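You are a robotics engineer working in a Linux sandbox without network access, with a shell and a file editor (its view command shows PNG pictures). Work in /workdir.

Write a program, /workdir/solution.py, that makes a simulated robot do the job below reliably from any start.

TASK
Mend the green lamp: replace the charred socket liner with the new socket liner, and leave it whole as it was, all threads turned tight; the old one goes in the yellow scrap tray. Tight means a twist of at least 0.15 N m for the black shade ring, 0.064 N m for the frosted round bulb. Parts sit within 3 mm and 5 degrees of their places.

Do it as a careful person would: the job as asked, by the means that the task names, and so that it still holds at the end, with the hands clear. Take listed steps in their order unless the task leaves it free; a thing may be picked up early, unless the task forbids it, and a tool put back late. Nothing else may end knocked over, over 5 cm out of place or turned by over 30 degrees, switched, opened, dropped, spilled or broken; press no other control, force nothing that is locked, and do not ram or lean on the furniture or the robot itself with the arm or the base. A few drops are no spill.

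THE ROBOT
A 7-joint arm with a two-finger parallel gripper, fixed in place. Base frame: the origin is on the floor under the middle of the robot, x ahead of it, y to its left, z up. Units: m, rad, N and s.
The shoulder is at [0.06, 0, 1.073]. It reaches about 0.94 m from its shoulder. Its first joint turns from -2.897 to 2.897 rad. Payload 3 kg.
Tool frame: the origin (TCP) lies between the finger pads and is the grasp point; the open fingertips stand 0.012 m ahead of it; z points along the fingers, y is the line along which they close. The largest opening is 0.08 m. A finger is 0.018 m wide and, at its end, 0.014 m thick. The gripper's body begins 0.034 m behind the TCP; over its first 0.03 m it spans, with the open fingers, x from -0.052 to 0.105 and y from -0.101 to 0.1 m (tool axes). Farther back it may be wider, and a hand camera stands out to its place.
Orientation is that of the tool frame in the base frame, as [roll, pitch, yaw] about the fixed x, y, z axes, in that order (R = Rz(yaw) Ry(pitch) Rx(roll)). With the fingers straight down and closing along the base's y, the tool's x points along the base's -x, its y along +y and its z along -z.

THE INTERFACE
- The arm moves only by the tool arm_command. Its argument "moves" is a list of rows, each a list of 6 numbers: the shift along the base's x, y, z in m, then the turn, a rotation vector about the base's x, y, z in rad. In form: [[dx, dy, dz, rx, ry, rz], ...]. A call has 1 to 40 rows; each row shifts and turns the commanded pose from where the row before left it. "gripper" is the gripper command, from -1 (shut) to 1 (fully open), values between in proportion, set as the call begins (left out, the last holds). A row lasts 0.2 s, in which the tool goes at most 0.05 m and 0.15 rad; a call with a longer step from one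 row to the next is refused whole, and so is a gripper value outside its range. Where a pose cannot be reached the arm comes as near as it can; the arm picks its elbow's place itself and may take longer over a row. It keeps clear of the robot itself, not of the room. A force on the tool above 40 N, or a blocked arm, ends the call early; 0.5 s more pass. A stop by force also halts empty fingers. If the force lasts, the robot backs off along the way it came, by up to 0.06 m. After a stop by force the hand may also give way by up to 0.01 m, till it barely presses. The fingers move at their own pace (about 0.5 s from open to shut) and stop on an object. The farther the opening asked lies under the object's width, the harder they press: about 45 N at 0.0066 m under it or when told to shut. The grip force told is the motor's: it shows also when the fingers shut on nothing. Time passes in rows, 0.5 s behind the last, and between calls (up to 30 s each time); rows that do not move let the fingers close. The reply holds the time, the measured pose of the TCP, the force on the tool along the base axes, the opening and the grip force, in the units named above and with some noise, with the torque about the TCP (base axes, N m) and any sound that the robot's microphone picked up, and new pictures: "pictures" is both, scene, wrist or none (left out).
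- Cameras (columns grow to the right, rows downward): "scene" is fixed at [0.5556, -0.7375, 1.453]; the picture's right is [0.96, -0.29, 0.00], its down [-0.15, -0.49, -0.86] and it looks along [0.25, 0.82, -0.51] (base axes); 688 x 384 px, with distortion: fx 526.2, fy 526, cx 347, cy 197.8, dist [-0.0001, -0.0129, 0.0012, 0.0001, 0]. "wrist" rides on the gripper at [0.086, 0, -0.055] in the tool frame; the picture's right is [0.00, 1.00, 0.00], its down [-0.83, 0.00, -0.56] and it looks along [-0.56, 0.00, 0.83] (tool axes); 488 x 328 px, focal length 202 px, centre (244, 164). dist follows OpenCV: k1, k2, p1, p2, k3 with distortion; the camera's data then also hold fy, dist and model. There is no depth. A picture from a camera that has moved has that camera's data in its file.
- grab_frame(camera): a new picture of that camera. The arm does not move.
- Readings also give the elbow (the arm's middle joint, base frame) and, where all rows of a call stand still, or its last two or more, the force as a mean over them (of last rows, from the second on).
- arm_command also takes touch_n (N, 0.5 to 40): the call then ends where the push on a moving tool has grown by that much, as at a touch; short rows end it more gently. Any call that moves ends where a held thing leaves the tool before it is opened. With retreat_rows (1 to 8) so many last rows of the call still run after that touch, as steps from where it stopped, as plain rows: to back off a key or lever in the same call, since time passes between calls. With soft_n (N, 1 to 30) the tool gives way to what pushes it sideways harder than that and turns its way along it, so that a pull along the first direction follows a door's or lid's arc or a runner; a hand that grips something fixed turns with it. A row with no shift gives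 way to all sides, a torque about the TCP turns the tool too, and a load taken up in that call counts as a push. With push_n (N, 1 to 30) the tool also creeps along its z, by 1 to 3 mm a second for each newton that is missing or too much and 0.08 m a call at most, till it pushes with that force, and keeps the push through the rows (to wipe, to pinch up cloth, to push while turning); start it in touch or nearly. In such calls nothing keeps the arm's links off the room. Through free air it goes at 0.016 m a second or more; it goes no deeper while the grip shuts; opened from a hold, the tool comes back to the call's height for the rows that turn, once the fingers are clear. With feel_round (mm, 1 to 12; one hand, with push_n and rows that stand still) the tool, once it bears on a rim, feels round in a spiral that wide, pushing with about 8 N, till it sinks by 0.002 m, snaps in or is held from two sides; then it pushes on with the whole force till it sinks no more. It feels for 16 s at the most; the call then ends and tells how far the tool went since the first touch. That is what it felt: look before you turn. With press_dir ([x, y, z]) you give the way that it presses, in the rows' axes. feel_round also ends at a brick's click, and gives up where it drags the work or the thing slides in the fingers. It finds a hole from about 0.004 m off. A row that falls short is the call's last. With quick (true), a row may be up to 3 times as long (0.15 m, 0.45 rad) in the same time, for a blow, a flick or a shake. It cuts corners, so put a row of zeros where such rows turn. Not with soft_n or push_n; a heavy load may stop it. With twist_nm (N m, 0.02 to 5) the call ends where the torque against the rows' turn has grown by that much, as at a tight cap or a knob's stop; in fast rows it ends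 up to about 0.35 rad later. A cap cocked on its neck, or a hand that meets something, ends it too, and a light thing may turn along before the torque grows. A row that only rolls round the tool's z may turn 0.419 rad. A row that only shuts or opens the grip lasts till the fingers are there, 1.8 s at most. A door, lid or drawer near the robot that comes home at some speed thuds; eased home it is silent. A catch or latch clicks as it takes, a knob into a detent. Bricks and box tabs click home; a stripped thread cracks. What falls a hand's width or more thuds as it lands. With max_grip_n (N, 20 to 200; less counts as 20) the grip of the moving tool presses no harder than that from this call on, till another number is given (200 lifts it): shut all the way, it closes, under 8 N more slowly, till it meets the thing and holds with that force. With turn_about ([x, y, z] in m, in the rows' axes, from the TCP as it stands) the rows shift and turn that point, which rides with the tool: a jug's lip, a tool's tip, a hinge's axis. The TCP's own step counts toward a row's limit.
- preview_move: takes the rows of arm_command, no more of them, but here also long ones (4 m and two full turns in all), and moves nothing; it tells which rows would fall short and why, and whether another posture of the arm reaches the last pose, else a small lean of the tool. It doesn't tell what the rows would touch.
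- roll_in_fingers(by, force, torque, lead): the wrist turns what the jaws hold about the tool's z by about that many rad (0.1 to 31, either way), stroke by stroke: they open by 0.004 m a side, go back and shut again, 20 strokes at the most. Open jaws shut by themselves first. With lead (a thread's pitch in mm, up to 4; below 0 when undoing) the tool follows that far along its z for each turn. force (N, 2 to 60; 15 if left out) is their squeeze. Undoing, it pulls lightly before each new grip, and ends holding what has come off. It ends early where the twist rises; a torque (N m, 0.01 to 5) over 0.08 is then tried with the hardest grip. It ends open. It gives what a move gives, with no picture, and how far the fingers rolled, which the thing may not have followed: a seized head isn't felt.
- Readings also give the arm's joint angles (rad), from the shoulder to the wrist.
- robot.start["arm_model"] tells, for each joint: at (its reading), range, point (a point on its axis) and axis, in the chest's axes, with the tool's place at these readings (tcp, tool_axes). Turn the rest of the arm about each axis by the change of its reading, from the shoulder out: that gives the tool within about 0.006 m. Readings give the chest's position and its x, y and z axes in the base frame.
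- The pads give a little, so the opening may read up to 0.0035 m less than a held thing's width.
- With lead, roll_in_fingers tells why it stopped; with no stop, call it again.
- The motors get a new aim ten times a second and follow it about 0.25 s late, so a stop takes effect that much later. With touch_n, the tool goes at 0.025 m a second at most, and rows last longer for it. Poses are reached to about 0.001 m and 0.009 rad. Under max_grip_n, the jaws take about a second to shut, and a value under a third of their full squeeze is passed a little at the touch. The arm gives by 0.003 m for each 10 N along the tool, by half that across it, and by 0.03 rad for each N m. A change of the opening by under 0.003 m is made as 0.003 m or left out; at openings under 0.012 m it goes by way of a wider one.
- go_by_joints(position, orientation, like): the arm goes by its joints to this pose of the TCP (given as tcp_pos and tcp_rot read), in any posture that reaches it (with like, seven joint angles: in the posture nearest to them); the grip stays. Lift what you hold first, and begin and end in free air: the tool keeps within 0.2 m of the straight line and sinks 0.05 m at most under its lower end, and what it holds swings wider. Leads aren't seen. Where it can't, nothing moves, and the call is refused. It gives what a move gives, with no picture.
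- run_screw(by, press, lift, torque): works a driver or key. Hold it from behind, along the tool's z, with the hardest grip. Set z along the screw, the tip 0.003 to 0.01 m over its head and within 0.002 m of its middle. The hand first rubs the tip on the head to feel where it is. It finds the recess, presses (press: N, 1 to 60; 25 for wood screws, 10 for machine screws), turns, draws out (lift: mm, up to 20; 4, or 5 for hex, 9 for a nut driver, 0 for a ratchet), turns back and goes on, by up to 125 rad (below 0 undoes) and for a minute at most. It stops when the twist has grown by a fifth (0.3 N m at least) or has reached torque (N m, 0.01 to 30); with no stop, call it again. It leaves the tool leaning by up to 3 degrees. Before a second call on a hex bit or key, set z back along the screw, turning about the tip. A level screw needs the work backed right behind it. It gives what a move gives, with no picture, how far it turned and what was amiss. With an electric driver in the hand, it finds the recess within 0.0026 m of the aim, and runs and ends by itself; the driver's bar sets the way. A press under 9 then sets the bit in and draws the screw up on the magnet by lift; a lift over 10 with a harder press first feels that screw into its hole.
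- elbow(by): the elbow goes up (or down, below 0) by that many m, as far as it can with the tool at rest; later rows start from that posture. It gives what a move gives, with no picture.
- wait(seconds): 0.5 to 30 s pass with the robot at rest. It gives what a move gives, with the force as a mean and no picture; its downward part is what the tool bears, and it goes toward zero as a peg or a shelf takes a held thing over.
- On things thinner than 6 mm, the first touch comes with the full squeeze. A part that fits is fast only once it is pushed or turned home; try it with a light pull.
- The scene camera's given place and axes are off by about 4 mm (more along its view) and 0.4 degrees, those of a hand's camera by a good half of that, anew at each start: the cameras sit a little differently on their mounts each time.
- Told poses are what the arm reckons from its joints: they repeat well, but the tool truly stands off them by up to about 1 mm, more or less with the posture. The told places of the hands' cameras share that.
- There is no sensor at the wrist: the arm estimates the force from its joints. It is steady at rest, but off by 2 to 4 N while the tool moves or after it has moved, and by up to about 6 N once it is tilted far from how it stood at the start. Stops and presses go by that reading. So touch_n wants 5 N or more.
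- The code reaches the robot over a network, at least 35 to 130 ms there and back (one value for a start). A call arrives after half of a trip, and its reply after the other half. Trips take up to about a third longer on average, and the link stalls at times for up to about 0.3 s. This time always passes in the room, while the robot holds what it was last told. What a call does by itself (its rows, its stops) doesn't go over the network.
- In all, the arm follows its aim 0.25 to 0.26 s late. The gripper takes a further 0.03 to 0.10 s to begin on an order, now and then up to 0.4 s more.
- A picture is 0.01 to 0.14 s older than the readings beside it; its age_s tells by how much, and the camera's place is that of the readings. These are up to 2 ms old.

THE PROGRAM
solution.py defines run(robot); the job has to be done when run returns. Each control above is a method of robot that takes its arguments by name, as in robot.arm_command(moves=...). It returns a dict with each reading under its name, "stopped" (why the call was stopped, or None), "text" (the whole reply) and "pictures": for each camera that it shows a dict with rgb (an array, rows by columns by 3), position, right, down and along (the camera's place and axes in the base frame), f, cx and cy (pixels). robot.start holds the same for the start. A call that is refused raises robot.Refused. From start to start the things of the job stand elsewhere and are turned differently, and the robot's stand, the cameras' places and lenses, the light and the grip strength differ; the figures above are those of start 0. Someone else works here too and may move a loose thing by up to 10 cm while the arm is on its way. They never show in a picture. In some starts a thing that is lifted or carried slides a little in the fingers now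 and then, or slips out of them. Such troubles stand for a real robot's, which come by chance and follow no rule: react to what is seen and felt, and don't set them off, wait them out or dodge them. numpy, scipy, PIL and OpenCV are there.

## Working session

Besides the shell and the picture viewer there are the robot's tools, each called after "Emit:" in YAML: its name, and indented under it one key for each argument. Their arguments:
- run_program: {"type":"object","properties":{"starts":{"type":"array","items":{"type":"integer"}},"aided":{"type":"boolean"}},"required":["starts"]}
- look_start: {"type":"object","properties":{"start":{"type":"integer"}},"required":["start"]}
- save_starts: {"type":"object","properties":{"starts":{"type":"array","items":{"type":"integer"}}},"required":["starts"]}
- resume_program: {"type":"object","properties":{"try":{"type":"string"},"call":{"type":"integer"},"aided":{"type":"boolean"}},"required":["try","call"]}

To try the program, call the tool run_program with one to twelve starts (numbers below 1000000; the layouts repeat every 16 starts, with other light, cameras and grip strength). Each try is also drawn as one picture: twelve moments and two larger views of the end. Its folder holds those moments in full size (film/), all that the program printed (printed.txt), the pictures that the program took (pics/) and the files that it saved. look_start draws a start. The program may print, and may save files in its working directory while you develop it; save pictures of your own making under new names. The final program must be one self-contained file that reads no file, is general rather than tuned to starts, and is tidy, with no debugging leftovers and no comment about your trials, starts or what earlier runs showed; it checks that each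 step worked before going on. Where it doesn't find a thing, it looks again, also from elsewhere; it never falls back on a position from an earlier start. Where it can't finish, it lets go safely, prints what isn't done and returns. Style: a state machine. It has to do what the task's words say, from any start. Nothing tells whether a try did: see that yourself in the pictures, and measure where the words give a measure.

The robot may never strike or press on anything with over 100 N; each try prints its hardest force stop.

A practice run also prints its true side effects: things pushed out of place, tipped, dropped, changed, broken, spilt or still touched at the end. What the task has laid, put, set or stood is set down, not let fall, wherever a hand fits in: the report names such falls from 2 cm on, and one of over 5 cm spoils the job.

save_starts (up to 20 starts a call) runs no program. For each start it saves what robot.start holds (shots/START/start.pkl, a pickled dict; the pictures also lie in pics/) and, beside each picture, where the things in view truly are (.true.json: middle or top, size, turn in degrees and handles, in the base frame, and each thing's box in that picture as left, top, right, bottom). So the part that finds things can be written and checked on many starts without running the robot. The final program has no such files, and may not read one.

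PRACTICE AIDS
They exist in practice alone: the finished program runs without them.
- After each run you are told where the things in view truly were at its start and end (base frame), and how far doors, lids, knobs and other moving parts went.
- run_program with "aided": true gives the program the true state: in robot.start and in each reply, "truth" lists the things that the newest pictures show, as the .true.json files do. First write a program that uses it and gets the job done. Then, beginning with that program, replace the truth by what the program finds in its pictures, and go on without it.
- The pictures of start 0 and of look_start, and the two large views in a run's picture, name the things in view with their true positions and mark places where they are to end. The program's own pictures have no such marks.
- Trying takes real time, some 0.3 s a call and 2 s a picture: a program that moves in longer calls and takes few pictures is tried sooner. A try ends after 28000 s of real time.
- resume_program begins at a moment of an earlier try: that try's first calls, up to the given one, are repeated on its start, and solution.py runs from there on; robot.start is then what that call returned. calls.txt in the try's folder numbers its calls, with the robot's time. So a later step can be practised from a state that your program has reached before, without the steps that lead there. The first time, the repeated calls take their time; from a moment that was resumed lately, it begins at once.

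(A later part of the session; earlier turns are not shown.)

```bash
cd /workdir; mkdir -p src; cat > src/a_head.py <<'E'
import numpy as np
import cv2
from scipy.spatial.transform import Rotation

UP = np.array([0.0, 0.0, 1.0])
FINGERS_DOWN = np.diag([-1.0, 1.0, -1.0])


def unit(v):
    v = np.asarray(v, float)
    return v / np.maximum(np.linalg.norm(v, axis=-1, keepdims=True), 1e-12)


def heading(angle):
    return np.array([np.cos(angle), np.sin(angle), 0.0])


def wrap(angle):
    return (angle + np.pi) % (2 * np.pi) - np.pi


def pose(point, yaw, tilt=0.0, roll=0.0):
    """Hand pose. The wrist camera looks along yaw; tilt swings the fingertips that way, roll to its left."""
    return np.array([point[0], point[1], point[2], yaw, tilt, roll], float)


def frame(p):
    return Rotation.from_euler("ZYX", [p[3], -p[4], p[5]]).as_matrix() @ FINGERS_DOWN


def raised(p, dz):
    q = np.array(p, float)
    q[2] += dz
    return q


def at_height(p, z):
    return raised(p, z - p[2])
E
cat > src/c_arm.py <<'E'


class Setback(Exception):
    """A step did not work out; the state machine looks again and repeats it."""


class Arm:
    """Moves the tool to absolute poses and keeps track of what has been commanded."""

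    def __init__(self, robot):
        self.robot = robot
        model = robot.start["arm_model"]
        points = np.array(model["point"])
        self.shoulder = np.array(robot.start["chest position"]) + points[1] @ np.array(robot.start["chest axes"])
        self.stretch = np.linalg.norm(points[3] - points[1]) + np.linalg.norm(points[4] - points[3])
        to_tcp = np.array(model["tcp"]) - points[5]
        self.hand_length = to_tcp @ unit(model["axis"][6])
        self.wrist_offset = np.sqrt(to_tcp @ to_tcp - self.hand_length ** 2)
        self.heard = ""
        self.read(robot.start)
        self.aim = self.at.copy()

    def read(self, reply):
        self.reply = reply
        turn = Rotation.from_euler("xyz", reply["tcp_rot"]).as_matrix() @ FINGERS_DOWN
        yaw, pitch, roll = Rotation.from_matrix(turn).as_euler("ZYX")
        joints = reply["joint angles"]
        rough = self.bearing(reply["tcp_pos"]) - joints[6]
        self.at = pose(reply["tcp_pos"], rough + wrap(yaw - rough), -pitch, roll)
        self.width = reply["gripper_width"]
        self.force = np.array(reply["ft_force"])
        self.stopped = reply.get("stopped") or ""
        self.heard += " ".join(line for line in reply["text"].split("\n") if line.startswith("heard"))

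    def bearing(self, point):
        return np.arctan2(point[1] - self.shoulder[1], point[0] - self.shoulder[0])

    def slack(self, p):
        """How much the arm could still stretch at this pose; below 0 it is out of reach."""
        along = frame(p)[:, 2]
        flange = p[:3] - self.hand_length * along
        inward = self.shoulder - flange
        wrist = flange + self.wrist_offset * unit(inward - along * (inward @ along))
        return self.stretch - 0.003 - np.linalg.norm(wrist - self.shoulder)

    def usable_yaw(self, point, yaw):
        """The same heading, counted within the range of the last joint, or None."""
        middle = self.bearing(point) + 0.75
        off = wrap(yaw - middle)
        return middle + off if abs(off) < 2.5 else None

    def move(self, *targets, step=0.035, turn=0.13, rest=1, **options):
        """Go through the poses on straight lines. Returns why the motion stopped early, or ''."""
        rows, ends, here = [], [], self.aim
        for target in targets:
            change = target - here
            spin_only = np.abs(change[[0, 1, 2, 4, 5]]).max() < 1e-9 and np.abs(here[4:]).max() < 1e-9
            limit = 0.4 if spin_only and turn >= 0.13 else turn
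            count = max(np.linalg.norm(change[:3]) / step, np.abs(change[3:]).sum() / limit, 1)
            for share in np.linspace(0, 1, int(np.ceil(count)) + 1)[1:]:
                last = ends[-1] if ends else self.aim
                ends.append(here + share * change)
                spin = Rotation.from_matrix(frame(ends[-1]) @ frame(last).T).as_rotvec()
                rows.append([float(x) for x in np.round(np.r_[ends[-1][:3] - last[:3], spin], 7)])
            here = target
        rows += [[0.0] * 6] * rest
        ends += [here] * rest
        pictures = options.pop("pictures", None)
        for first in range(0, len(rows), 40):
            if pictures and first + 40 >= len(rows):
                options["pictures"] = pictures
            start, end = self.aim, ends[min(first + 40, len(rows)) - 1]
            self.read(self.robot.arm_command(moves=rows[first:first + 40], **options))
            self.aim = end.copy()
            if self.stopped:
                self.aim = self.at.copy()
                if "row's line" in self.stopped and len(targets) == 1:
                    line = end - start
                    self.aim = start + line * ((self.at - start)[:3] @ line[:3]) / max(line[:3] @ line[:3], 1e-12)
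                break
        return self.stopped

    def go(self, *targets, **options):
        """A move through free air, which must arrive."""
        for _ in range(3):
            if self.move(*targets, **options):
                raise Setback("a move was stopped: " + self.stopped)
            miss = self.at - targets[-1]
            if np.linalg.norm(miss[:3]) < 0.0015 and np.abs(miss[3:]).max() < 0.013:
                return
            self.aim = self.at.copy()
            targets = targets[-1:]
        if np.linalg.norm(miss[:3]) > 0.004:
            raise Setback("the arm does not reach its aim")

    def open(self, width, **options):
        self.move(self.aim, gripper=float(width / 0.04 - 1), **options)

    def shut(self, force, **options):
        self.move(self.aim, gripper=-1.0, max_grip_n=force, **options)
        return self.width

    def lower(self, z, touch=7.0):
        """Go straight down until something bears the hand. Returns False if it got to z without that."""
        stop = None
        while self.move(at_height(self.aim, z), step=0.005, rest=0, touch_n=touch):
            if "force on the tool changed" not in self.stopped:
                raise Setback("lowering was stopped: " + self.stopped)
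            if stop is not None and stop - self.at[2] < 0.001:
                return True
            stop = self.at[2]
        return False

    def roll(self, **options):
        self.read(self.robot.roll_in_fingers(**options))
        self.aim = self.at.copy()
        return self.stopped


def box_points(x, y, z, gap=0.008):
    """Points on the walls and the front face of a box in the tool frame."""
    axes = [np.linspace(a, b, int(np.ceil((b - a) / gap)) + 1) for a, b in (x, y, z)]
    grid = np.stack(np.meshgrid(*axes, indexing="ij"), -1).reshape(-1, 3)
    return grid[np.isin(grid[:, 0], x) | np.isin(grid[:, 1], y) | (grid[:, 2] == z[1])]


HAND_BODY = np.vstack([box_points((-0.032, 0.032), (-0.101, 0.101), (-0.09, -0.034), 0.014),
                       box_points((0.032, 0.105), (-0.022, 0.022), (-0.08, -0.034), 0.014),
                       box_points((-0.052, -0.032), (-0.045, 0.045), (-0.08, -0.034), 0.014)])


def hand_points(width):
    finger = np.vstack([box_points((-0.009, 0.009), (width / 2, width / 2 + 0.014), (-0.008, 0.012)),
                        box_points((-0.011, 0.011), (width / 2, width / 2 + 0.026), (-0.034, -0.016), 0.012)])
    return np.vstack([HAND_BODY, finger, finger * [1, -1, 1]])
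E
cat > dev/t1.py <<'E'

import pickle
U = np.array([1, -1, 0]) / 2 ** .5; V = np.array([1, 1, 0]) / 2 ** .5
def run(robot):
    arm = Arm(robot); T = {}; n = [0]
    _read = arm.read
    def read(r):
        _read(r)
        for t in r.get('truth') or []:
            if 'centre' in t and 'size' in t: T[t['name']] = t
        if r.get('stopped') or 'heard' in r['text']:
            print('   t=%.0f' % r['time'], np.round(arm.at, 4), r['gripper_width'], r['ft_force'], (r['stopped'] or '')[:90], [l for l in r['text'].split('\n') if l.startswith(('heard', 'fingers'))])
    arm.read = read; read(robot.start)
    def tr(k):
        return [t for nme, t in T.items() if k in nme][0]
    def P(k): return np.array(tr(k)['centre'])
    def snap(tag, k=None):
        r = robot.grab_frame(camera='wrist'); n[0] += 1
        for t in r.get('truth') or []:
            if 'centre' in t and 'size' in t: T[t['name']] = t
        pickle.dump({'pic': r['pictures']['wrist'], 'truth': dict(T), 'at': arm.at, 'w': arm.width, 'tag': tag}, open('%02d_%s.pkl' % (n[0], tag), 'wb'))
        if k: print('%-12s t=%.0f w=%.4f' % (tag, r['time'], arm.width), k, P(k), 'rel', np.round((P(k) - arm.at[:3]) * 1000).astype(int), 'yaw', tr(k)['yaw'], 'tilt', tr(k)['tilt'])
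    L = P('dome') * [1, 1, 0]
    def at(u, v, z): return L + u * U + v * V + z * UP
    def over(k, z): return P(k) * [1, 1, 0] + z * UP
    Y = np.pi / 4; B = arm.bearing(L)
    def need_tilt(ps):
        for t in np.arange(0, 0.65, 0.03):
            if all(arm.slack(pose(p, arm.bearing(p), t)) > 0.002 for p in ps): return t
        return 0.6
    arm.go(pose(at(-0.03, -0.12, 1.05), Y)); snap('over', 'new')
    for y in (B - 1.5, B + 0.3, B + 2.4):
        arm.go(pose(at(0, 0, 0.965), arm.aim[3])); arm.go(pose(at(0, 0, 0.965), y)); snap('cal', 'dome')
    arm.go(pose(at(0, 0, 0.965), B)); arm.go(pose(at(0, 0, 0.98), B, 0.45)); snap('calt')
    liner = P('new'); lu, lv = (liner - L) @ U, (liner - L) @ V
    dome_spot = at(-0.17, max(0.135, lv + 0.1), 0.838)
    tilt = need_tilt([dome_spot, dome_spot + 0.09 * UP, at(0, 0, 1.0)]); print('dome tilt', tilt)
    arm.go(pose(over('dome', 0.965), B, tilt), gripper=0.4); snap('dome_hover', 'dome')
    arm.go(pose(over('dome', 0.925), B, tilt)); snap('dome_at', 'dome'); arm.shut(200); snap('dome_grip', 'dome')
    arm.go(at_height(arm.aim, 0.996), step=0.02); snap('dome_up', 'dome')
    mid = at(-0.13, 0.04, 0.996)
    arm.go(pose(mid, arm.bearing(mid), tilt), pose(dome_spot + 0.06 * UP, arm.bearing(dome_spot), tilt), pose(dome_spot + 0.015 * UP, arm.bearing(dome_spot), tilt)); snap('dome_there', 'dome')
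    arm.lower(0.825); dome_pose = arm.aim.copy(); arm.open(0.056); arm.go(raised(arm.aim, 0.045)); snap('dome_left', 'dome')
    arm.go(pose(at(-0.1, 0.05, 0.95), B, tilt), pose(at(0, 0, 0.935), B)); snap('bulb_hover', 'bulb')
    arm.go(pose(at(0, 0, 0.935), B + 2.4)); snap('bulb_hover2', 'bulb'); arm.go(pose(at(0, 0, 0.935), B - 1.5)); snap('bulb_hover3', 'bulb')
    arm.go(pose(over('bulb', 0.877), B - 1.5), gripper=0.6); snap('bulb_at', 'bulb')
    print(arm.roll(by=-25, force=15, lead=-2.8)); snap('bulb_free', 'bulb')
    arm.go(at_height(arm.aim, 0.912), step=0.02); snap('bulb_up', 'bulb')
    Y2 = Y + np.pi / 2
    arm.go(pose(arm.aim, arm.aim[3])); arm.go(pose(arm.aim, Y2)); snap('bulb_turned', 'bulb')
    lean = 0.0 if arm.slack(pose(at(.115, -.025, 0.8), Y2)) > 0.001 else -0.03
    blk = at(.115, -.025, 0) - lean * -0.054 * V * -1 * 0
    arm.go(pose(blk + 0.912 * UP, Y2, 0, lean), pose(blk + 0.835 * UP, Y2, 0, lean)); snap('bulb_there', 'bulb')
    arm.go(pose(blk + 0.835 * UP + (blk - P('bulb')) * [1, 1, 0] + lean * 0.038 * V, Y2, 0, lean))
    arm.lower(0.795); arm.open(0.062); snap('bulb_down', 'bulb'); arm.go(at_height(arm.aim, 0.87)); snap('bulb_left', 'bulb')
    arm.go(pose(at(0, 0, 0.89), Y)); snap('unit_hover', 'shade')
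    arm.go(pose(over('shade', 0.845), Y), gripper=0.5); arm.lower(0.825); arm.go(raised(arm.aim, 0.0015)); snap('unit_at', 'shade')
    arm.shut(200); snap('unit_grip', 'shade')
    arm.move(raised(arm.aim, 0.012), step=0.003); arm.go(at_height(arm.aim, 0.88), step=0.02); snap('unit_up', 'shade')
    liner = P('new'); best = None
    for u in np.arange(-0.3, -0.13, 0.005):
        for v in np.arange(-0.05, 0.03, 0.005):
            q = at(u, v, 0.782); c = min(np.linalg.norm((q - liner)[:2]) - 0.08, np.linalg.norm((q - dome_spot)[:2]) - 0.135, np.hypot(u, v) - 0.125, arm.slack(pose(q, Y)))
            if best is None or c > best[0]: best = (c, q)
    unit_spot = best[1]; print('unit spot', best)
    arm.go(pose(at_height(unit_spot, 0.88), Y), pose(at_height(unit_spot, 0.81), Y)); snap('unit_there', 'shade')
    arm.lower(0.77); arm.open(0.06); arm.go(at_height(arm.aim, 0.87)); snap('unit_left', 'shade')
    arm.go(pose(at(0, 0, 0.88), Y)); snap('old_hover', 'charred')
    arm.go(pose(over('charred', 0.829), Y)); arm.shut(20); snap('old_grip', 'charred')
    arm.go(at_height(arm.aim, 0.875), step=0.015); snap('old_up', 'charred')
    tray = [np.array(t['centre']) for k, t in T.items() if 'tray' in k]
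    tray = (tray[0] * [1, 1, 0] if tray else at(0.218, -0.01, 0)) - 0.008 * V
    roll = 0
    while arm.slack(pose(tray + 0.78 * UP, Y2, 0, roll)) < 0.002: roll -= 0.02
    print('tray roll', roll)
    arm.go(pose(arm.aim, Y2)); arm.go(pose(tray + 0.875 * UP, Y2, 0, roll), pose(tray + 0.80 * UP, Y2, 0, roll)); snap('old_there', 'charred')
    arm.lower(0.765); arm.open(0.045); arm.go(at_height(arm.aim, 0.88)); snap('old_left', 'charred')
    arm.go(pose(at(0, 0, 0.885), Y)); snap('core', 'new')
    for k in range(2):
        arm.go(pose(over('new', 0.875), Y), gripper=0.3); snap('new_hover', 'new')
    arm.go(pose(over('new', 0.82), Y)); snap('new_hover2', 'new')
    arm.go(pose(over('new', 0.775), Y)); snap('new_at', 'new'); arm.shut(20); snap('new_grip', 'new')
    arm.go(at_height(arm.aim, 0.875), step=0.02); snap('new_up', 'new')
    arm.go(pose(over('base', 0.875), Y)); snap('new_there', 'new')
    arm.go(pose(arm.aim[:3] + (P('base') - P('new')) * [1, 1, 0], Y))
    arm.lower(0.815); arm.open(0.05); arm.go(at_height(arm.aim, 0.88)); snap('new_left', 'new')
    arm.go(pose(over('shade', 0.87), Y), gripper=0.5); snap('unit2_hover', 'shade')
    arm.go(pose(over('shade', 0.792), Y)); arm.lower(0.77); arm.go(raised(arm.aim, 0.0015)); arm.shut(200); snap('unit2_grip', 'shade')
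    arm.go(at_height(arm.aim, 0.885), step=0.02); snap('unit2_up', 'shade')
    arm.go(pose(over('base', 0.885), Y)); snap('unit2_there', 'shade')
    arm.go(pose(arm.aim[:3] + (P('base') - P('shade')) * [1, 1, 0], Y))
    arm.lower(0.82); arm.heard = ''
    arm.move(at_height(arm.aim, arm.aim[2] - 0.025), step=0.003, touch_n=26, rest=0); snap('unit2_in', 'shade')
    arm.open(0.06); arm.aim = arm.at.copy(); arm.go(pose(over('shade', 0.836), Y + 0.3)); arm.shut(200)
    for k in range(2):
        y0 = arm.at[3]; arm.move(pose(arm.aim, y0 - 0.7), turn=0.06, twist_nm=0.3, rest=0); snap('ring', 'shell'); print('ring turned', arm.at[3] - y0, tr('ring')['yaw'], tr('base')['yaw'])
    arm.open(0.06); arm.go(at_height(arm.aim, 0.89)); snap('unit2_left', 'shade')
    arm.go(pose(blk + 0.88 * UP, Y2, 0, lean)); snap('bulb2_hover', 'bulb')
    arm.go(pose(over('bulb', 0.804), Y2, 0, lean)); arm.shut(25); snap('bulb2_grip', 'bulb')
    arm.go(at_height(arm.aim, 0.91), step=0.02); snap('bulb2_up', 'bulb')
    arm.go(pose(over('shade', 0.91), Y2)); snap('bulb2_there', 'bulb')
    arm.go(pose(arm.aim[:3] + (P('shade') - P('bulb')) * [1, 1, 0], Y2))
    arm.lower(0.87); snap('bulb2_in', 'bulb'); print('base', P('base'), tr('base')['yaw'])
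    print(arm.roll(by=20, force=15, torque=0.08, lead=2.8)); snap('bulb2_rolled', 'bulb'); print('base', P('base'), tr('base')['yaw'])
    arm.go(pose(over('bulb', 0.8765), B + 0.8)); arm.shut(30)
    for tw in (0.1, 0.15, 0.15):
        y0 = arm.at[3]; arm.move(pose(arm.aim, y0 - 0.5), turn=0.03, twist_nm=tw, rest=0); snap('bulbtw', 'bulb'); print('bulb turned', tw, arm.at[3] - y0, P('base'), tr('base')['yaw'])
    arm.open(0.062); arm.go(at_height(arm.aim, 0.94)); arm.go(pose(arm.aim, B)); snap('bulb2_left', 'bulb')
    arm.go(pose(at(-0.1, 0.05, 0.95), B, tilt), raised(dome_pose, 0.045), gripper=0.4); snap('dome2_hover', 'dome')
    arm.go(pose(over('dome', 0.838), dome_pose[3], tilt)); arm.shut(200); snap('dome2_grip', 'dome')
    arm.go(raised(arm.aim, 0.06), step=0.02); snap('dome2_up', 'dome')
    arm.go(pose(mid, arm.bearing(mid), tilt), pose(over('shade', 0.996), B, tilt)); snap('dome2_there', 'dome')
    arm.go(pose(arm.aim[:3] + (P('shade') - P('dome')) * [1, 1, 0], B, tilt)); arm.go(at_height(arm.aim, 0.94)); snap('dome2_low', 'dome')
    arm.lower(0.915); arm.open(0.056); arm.go(at_height(arm.aim, 0.975)); snap('end', 'dome')
    arm.go(pose(at(0, -0.1, 0.96), Y, 0.4)); snap('end2', 'dome')
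E
cat src/a_head.py src/c_arm.py dev/t1.py > solution.py
```

```text
(no output)
```

Emit:
run_program:
  starts: [12,1]
  aided: true

```text
start 12: the program crashed; ended at 2 s after 2 calls; force stops 0; side effects: none; picture: runs/019_start12/film.png
truly, at the start (base frame, m): new socket liner middle [0.559, 0.532, 0.768], turned -70.0 degrees; green enamel shade middle [0.742, 0.403, 0.831], turned -45.0 degrees; opal lamp dome middle [0.742, 0.403, 0.886], turned -45.0 degrees; yellow scrap tray top [0.89, 0.242, 0.755], turned 45.0 degrees
truly, at the end (base frame, m): new socket liner middle [0.559, 0.532, 0.768], turned -70.0 degrees; green enamel shade middle [0.742, 0.403, 0.831], turned -45.0 degrees; opal lamp dome middle [0.742, 0.403, 0.886], turned -45.0 degrees; yellow scrap tray top [0.89, 0.242, 0.755], turned 45.0 degrees; green lamp base middle [0.742, 0.403, 0.795], turned -45.0 degrees; lamp repair board middle [0.788, 0.463, 0.754], turned -45.0 degrees; brown lamp plug middle [0.887, 0.389, 0.758], turned 45.0 degrees; yellow scrap tray middle [0.89, 0.242, 0.762], turned -45.0 degrees; brown lamp cord middle [0.932, 0.371, 0.754]
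Traceback (most recent call last):
  File "solution.py", line 204, in run
    arm.go(pose(at(-0.03, -0.12, 1.05), Y)); snap('over', 'new')
                                             ~~~~^^^^^^^^^^^^^^^
  File "solution.py", line 195, in snap
    if k: print('%-12s t=%.0f w=%.4f' % (tag, r['time'], arm.width), k, P(k), 'rel', np.round((P(k) - arm.at[:3]) * 1000).astype(int), 'yaw', tr(k)['yaw'], 'tilt', tr(k)['tilt'])
                                              ~^^^^^^^^
KeyError: 'time'

start 1: the program crashed; ended at 2 s after 2 calls; force stops 0; side effects: none; picture: runs/019_start1/film.png
truly, at the start (base frame, m): new socket liner middle [0.553, 0.484, 0.768], turned -175.0 degrees; green enamel shade middle [0.601, 0.332, 0.831], turned -45.0 degrees; opal lamp dome middle [0.601, 0.332, 0.886], turned -45.0 degrees; yellow scrap tray top [0.748, 0.171, 0.755], turned 45.0 degrees; green lamp base middle [0.601, 0.332, 0.795], turned -45.0 degrees; lamp repair board middle [0.647, 0.392, 0.754], turned -45.0 degrees
truly, at the end (base frame, m): new socket liner middle [0.553, 0.484, 0.768], turned -175.0 degrees; green enamel shade middle [0.601, 0.332, 0.831], turned -45.0 degrees; opal lamp dome middle [0.601, 0.332, 0.886], turned -45.0 degrees; yellow scrap tray top [0.748, 0.171, 0.755], turned 45.0 degrees; green lamp base middle [0.601, 0.332, 0.795], turned -45.0 degrees; lamp repair board middle [0.647, 0.392, 0.754], turned -45.0 degrees; brown lamp plug middle [0.746, 0.318, 0.758], turned 45.0 degrees; yellow scrap tray middle [0.748, 0.171, 0.762], turned -45.0 degrees; brown lamp cord middle [0.791, 0.301, 0.754]
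Traceback (most recent call last):
  File "solution.py", line 204, in run
    arm.go(pose(at(-0.03, -0.12, 1.05), Y)); snap('over', 'new')
                                             ~~~~^^^^^^^^^^^^^^^
  File "solution.py", line 195, in snap
    if k: print('%-12s t=%.0f w=%.4f' % (tag, r['time'], arm.width), k, P(k), 'rel', np.round((P(k) - arm.at[:3]) * 1000).astype(int), 'yaw', tr(k)['yaw'], 'tilt', tr(k)['tilt'])
                                              ~^^^^^^^^
KeyError: 'time'
```

```bash
cd /workdir && ls -la . src dev runs | head -100 && cat src/a_head.py src/c_arm.py
```

```text
.:
total 48
drwxr-xr-x  8 agent agent  4096 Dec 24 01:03 .
drwxr-xr-x 22 root  root   4096 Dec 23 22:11 ..
drwxr-xr-x  2 agent agent  4096 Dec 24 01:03 dev
drwxr-xr-x  2 agent agent  4096 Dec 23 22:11 pics
drwxr-xr-x 21 agent agent  4096 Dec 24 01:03 runs
drwxr-xr-x 18 agent agent  4096 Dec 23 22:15 shots
-rw-r--r--  1 agent agent 16149 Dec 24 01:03 solution.py
drwxr-xr-x  2 agent agent  4096 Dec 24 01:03 src
drwxr-xr-x  3 agent agent  4096 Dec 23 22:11 start0

dev:
total 11856
drwxr-xr-x 2 agent agent    4096 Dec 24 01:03 .
drwxr-xr-x 8 agent agent    4096 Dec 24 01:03 ..
-rw-r--r-- 1 agent agent    1111 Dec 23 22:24 e1.py
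-rw-r--r-- 1 agent agent    1203 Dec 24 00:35 e10.py
-rw-r--r-- 1 agent agent     900 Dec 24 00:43 e11.py
-rw-r--r-- 1 agent agent     786 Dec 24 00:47 e12.py
-rw-r--r-- 1 agent agent     302 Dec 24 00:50 e13.py
-rw-r--r-- 1 agent agent     943 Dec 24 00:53 e14.py
-rw-r--r-- 1 agent agent    1633 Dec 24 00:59 e15.py
-rw-r--r-- 1 agent agent    1081 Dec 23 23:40 e2.py
-rw-r--r-- 1 agent agent     267 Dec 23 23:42 e3.py
-rw-r--r-- 1 agent agent     935 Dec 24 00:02 e4.py
-rw-r--r-- 1 agent agent     899 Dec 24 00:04 e5.py
-rw-r--r-- 1 agent agent    1249 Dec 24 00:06 e6.py
-rw-r--r-- 1 agent agent     420 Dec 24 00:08 e7.py
-rw-r--r-- 1 agent agent    1251 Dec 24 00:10 e8.py
-rw-r--r-- 1 agent agent     431 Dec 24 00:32 e9.py
-rw-r--r-- 1 agent agent    4255 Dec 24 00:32 lib.py
-rw-r--r-- 1 agent agent 2667887 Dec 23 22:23 m_scene0.png
-rw-r--r-- 1 agent agent 3004074 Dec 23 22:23 m_scene1.png
-rw-r--r-- 1 agent agent 1825256 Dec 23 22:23 m_wrist0.png
-rw-r--r-- 1 agent agent 1851600 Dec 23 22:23 m_wrist1.png
-rwxr-xr-x 1 agent agent      64 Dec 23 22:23 mk.sh
-rw-r--r-- 1 agent agent     963 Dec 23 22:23 mont.py
-rw-r--r-- 1 agent agent    8846 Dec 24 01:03 t1.py
-rw-r--r-- 1 agent agent     590 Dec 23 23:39 tile.py
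-rw-r--r-- 1 agent agent 1345303 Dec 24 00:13 v.png
-rw-r--r-- 1 agent agent 1324092 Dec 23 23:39 v2.png
-rw-r--r-- 1 agent agent    1294 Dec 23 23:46 vis.py

runs:
total 84
drwxr-xr-x 21 agent agent 4096 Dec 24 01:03 .
drwxr-xr-x  8 agent agent 4096 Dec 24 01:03 ..
drwxr-xr-x  3 agent agent 4096 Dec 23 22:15 002_start1
drwxr-xr-x  4 agent agent 4096 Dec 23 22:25 003_start0
drwxr-xr-x  4 agent agent 4096 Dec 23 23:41 004_start0
drwxr-xr-x  4 agent agent 4096 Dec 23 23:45 005_start0
drwxr-xr-x  4 agent agent 4096 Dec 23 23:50 006_start0
drwxr-xr-x  4 agent agent 4096 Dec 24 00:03 007_start0
drwxr-xr-x  4 agent agent 4096 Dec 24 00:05 008_start0
drwxr-xr-x  4 agent agent 4096 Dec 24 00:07 009_start0
drwxr-xr-x  4 agent agent 4096 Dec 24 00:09 010_start0
drwxr-xr-x  4 agent agent 4096 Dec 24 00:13 011_start0
drwxr-xr-x  4 agent agent 4096 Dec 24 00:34 012_start0
drwxr-xr-x  4 agent agent 4096 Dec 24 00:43 013_start0
drwxr-xr-x  4 agent agent 4096 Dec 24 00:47 014_start0
drwxr-xr-x  4 agent agent 4096 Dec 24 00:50 015_start0
drwxr-xr-x  4 agent agent 4096 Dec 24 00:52 016_start0
drwxr-xr-x  4 agent agent 4096 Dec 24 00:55 017_start0
drwxr-xr-x  4 agent agent 4096 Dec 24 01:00 018_start12
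drwxr-xr-x  4 agent agent 4096 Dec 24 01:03 019_start1
drwxr-xr-x  4 agent agent 4096 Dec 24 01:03 019_start12

src:
total 20
drwxr-xr-x 2 agent agent 4096 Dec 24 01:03 .
drwxr-xr-x 8 agent agent 4096 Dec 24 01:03 ..
-rw-r--r-- 1 agent agent  878 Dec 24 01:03 a_head.py
-rw-r--r-- 1 agent agent 6425 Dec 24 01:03 c_arm.py
import numpy as np
import cv2
from scipy.spatial.transform import Rotation

UP = np.array([0.0, 0.0, 1.0])
FINGERS_DOWN = np.diag([-1.0, 1.0, -1.0])


def unit(v):
    v = np.asarray(v, float)
    return v / np.maximum(np.linalg.norm(v, axis=-1, keepdims=True), 1e-12)


def heading(angle):
    return np.array([np.cos(angle), np.sin(angle), 0.0])


def wrap(angle):
    return (angle + np.pi) % (2 * np.pi) - np.pi


def pose(point, yaw, tilt=0.0, roll=0.0):
    """Hand pose. The wrist camera looks along yaw; tilt swings the fingertips that way, roll to its left."""
    return np.array([point[0], point[1], point[2], yaw, tilt, roll], float)


def frame(p):
    return Rotation.from_euler("ZYX", [p[3], -p[4], p[5]]).as_matrix() @ FINGERS_DOWN


def raised(p, dz):
    q = np.array(p, float)
    q[2] += dz
    return q


def at_height(p, z):
    return raised(p, z - p[2])


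class Setback(Exception):
    """A step did not work out; the state machine looks again and repeats it."""


class Arm:
    """Moves the tool to absolute poses and keeps track of what has been commanded."""

    def __init__(self, robot):
        self.robot = robot
        model = robot.start["arm_model"]
        points = np.array(model["point"])
        self.shoulder = np.array(robot.start["chest position"]) + points[1] @ np.array(robot.start["chest axes"])
        self.stretch = np.linalg.norm(points[3] - points[1]) + np.linalg.norm(points[4] - points[3])
        to_tcp = np.array(model["tcp"]) - points[5]
        self.hand_length = to_tcp @ unit(model["axis"][6])
        self.wrist_offset = np.sqrt(to_tcp @ to_tcp - self.hand_length ** 2)
        self.heard = ""
        self.read(robot.start)
        self.aim = self.at.copy()

    def read(self, reply):
        self.reply = reply
        turn = Rotation.from_euler("xyz", reply["tcp_rot"]).as_matrix() @ FINGERS_DOWN
        yaw, pitch, roll = Rotation.from_matrix(turn).as_euler("ZYX")
        joints = reply["joint angles"]
        rough = self.bearing(reply["tcp_pos"]) - joints[6]
        self.at = pose(reply["tcp_pos"], rough + wrap(yaw - rough), -pitch, roll)
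        self.width = reply["gripper_width"]
        self.force = np.array(reply["ft_force"])
        self.stopped = reply.get("stopped") or ""
        self.heard += " ".join(line for line in reply["text"].split("\n") if line.startswith("heard"))

    def bearing(self, point):
        return np.arctan2(point[1] - self.shoulder[1], point[0] - self.shoulder[0])

    def slack(self, p):
        """How much the arm could still stretch at this pose; below 0 it is out of reach."""
        along = frame(p)[:, 2]
        flange = p[:3] - self.hand_length * along
        inward = self.shoulder - flange
        wrist = flange + self.wrist_offset * unit(inward - along * (inward @ along))
        return self.stretch - 0.003 - np.linalg.norm(wrist - self.shoulder)

    def usable_yaw(self, point, yaw):
        """The same heading, counted within the range of the last joint, or None."""
        middle = self.bearing(point) + 0.75
        off = wrap(yaw - middle)
        return middle + off if abs(off) < 2.5 else None

    def move(self, *targets, step=0.035, turn=0.13, rest=1, **options):
        """Go through the poses on straight lines. Returns why the motion stopped early, or ''."""
        rows, ends, here = [], [], self.aim
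        for target in targets:
            change = target - here
            spin_only = np.abs(change[[0, 1, 2, 4, 5]]).max() < 1e-9 and np.abs(here[4:]).max() < 1e-9
            limit = 0.4 if spin_only and turn >= 0.13 else turn
            count = max(np.linalg.norm(change[:3]) / step, np.abs(change[3:]).sum() / limit, 1)
            for share in np.linspace(0, 1, int(np.ceil(count)) + 1)[1:]:
                last = ends[-1] if ends else self.aim
                ends.append(here + share * change)
                spin = Rotation.from_matrix(frame(ends[-1]) @ frame(last).T).as_rotvec()
                rows.append([float(x) for x in np.round(np.r_[ends[-1][:3] - last[:3], spin], 7)])
            here = target
        rows += [[0.0] * 6] * rest
        ends += [here] * rest
        pictures = options.pop("pictures", None)
        for first in range(0, len(rows), 40):
            if pictures and first + 40 >= len(rows):
                options["pictures"] = pictures
            start, end = self.aim, ends[min(first + 40, len(rows)) - 1]
            self.read(self.robot.arm_command(moves=rows[first:first + 40], **options))
            self.aim = end.copy()
            if self.stopped:
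                self.aim = self.at.copy()
                if "row's line" in self.stopped and len(targets) == 1:
                    line = end - start
                    self.aim = start + line * ((self.at - start)[:3] @ line[:3]) / max(line[:3] @ line[:3], 1e-12)
                break
        return self.stopped

    def go(self, *targets, **options):
        """A move through free air, which must arrive."""
        for _ in range(3):
            if self.move(*targets, **options):
                raise Setback("a move was stopped: " + self.stopped)
            miss = self.at - targets[-1]
            if np.linalg.norm(miss[:3]) < 0.0015 and np.abs(miss[3:]).max() < 0.013:
                return
            self.aim = self.at.copy()
            targets = targets[-1:]
        if np.linalg.norm(miss[:3]) > 0.004:
            raise Setback("the arm does not reach its aim")

    def open(self, width, **options):
        self.move(self.aim, gripper=float(width / 0.04 - 1), **options)

    def shut(self, force, **options):
        self.move(self.aim, gripper=-1.0, max_grip_n=force, **options)
        return self.width

    def lower(self, z, touch=7.0):
        """Go straight down until something bears the hand. Returns False if it got to z without that."""
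        stop = None
        while self.move(at_height(self.aim, z), step=0.005, rest=0, touch_n=touch):
            if "force on the tool changed" not in self.stopped:
                raise Setback("lowering was stopped: " + self.stopped)
            if stop is not None and stop - self.at[2] < 0.001:
                return True
            stop = self.at[2]
        return False

    def roll(self, **options):
        self.read(self.robot.roll_in_fingers(**options))
        self.aim = self.at.copy()
        return self.stopped


def box_points(x, y, z, gap=0.008):
    """Points on the walls and the front face of a box in the tool frame."""
    axes = [np.linspace(a, b, int(np.ceil((b - a) / gap)) + 1) for a, b in (x, y, z)]
    grid = np.stack(np.meshgrid(*axes, indexing="ij"), -1).reshape(-1, 3)
    return grid[np.isin(grid[:, 0], x) | np.isin(grid[:, 1], y) | (grid[:, 2] == z[1])]


HAND_BODY = np.vstack([box_points((-0.032, 0.032), (-0.101, 0.101), (-0.09, -0.034), 0.014),
                       box_points((0.032, 0.105), (-0.022, 0.022), (-0.08, -0.034), 0.014),
                       box_points((-0.052, -0.032), (-0.045, 0.045), (-0.08, -0.034), 0.014)])


def hand_points(width):
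    finger = np.vstack([box_points((-0.009, 0.009), (width / 2, width / 2 + 0.014), (-0.008, 0.012)),
                        box_points((-0.011, 0.011), (width / 2, width / 2 + 0.026), (-0.034, -0.016), 0.012)])
    return np.vstack([HAND_BODY, finger, finger * [1, -1, 1]])
```

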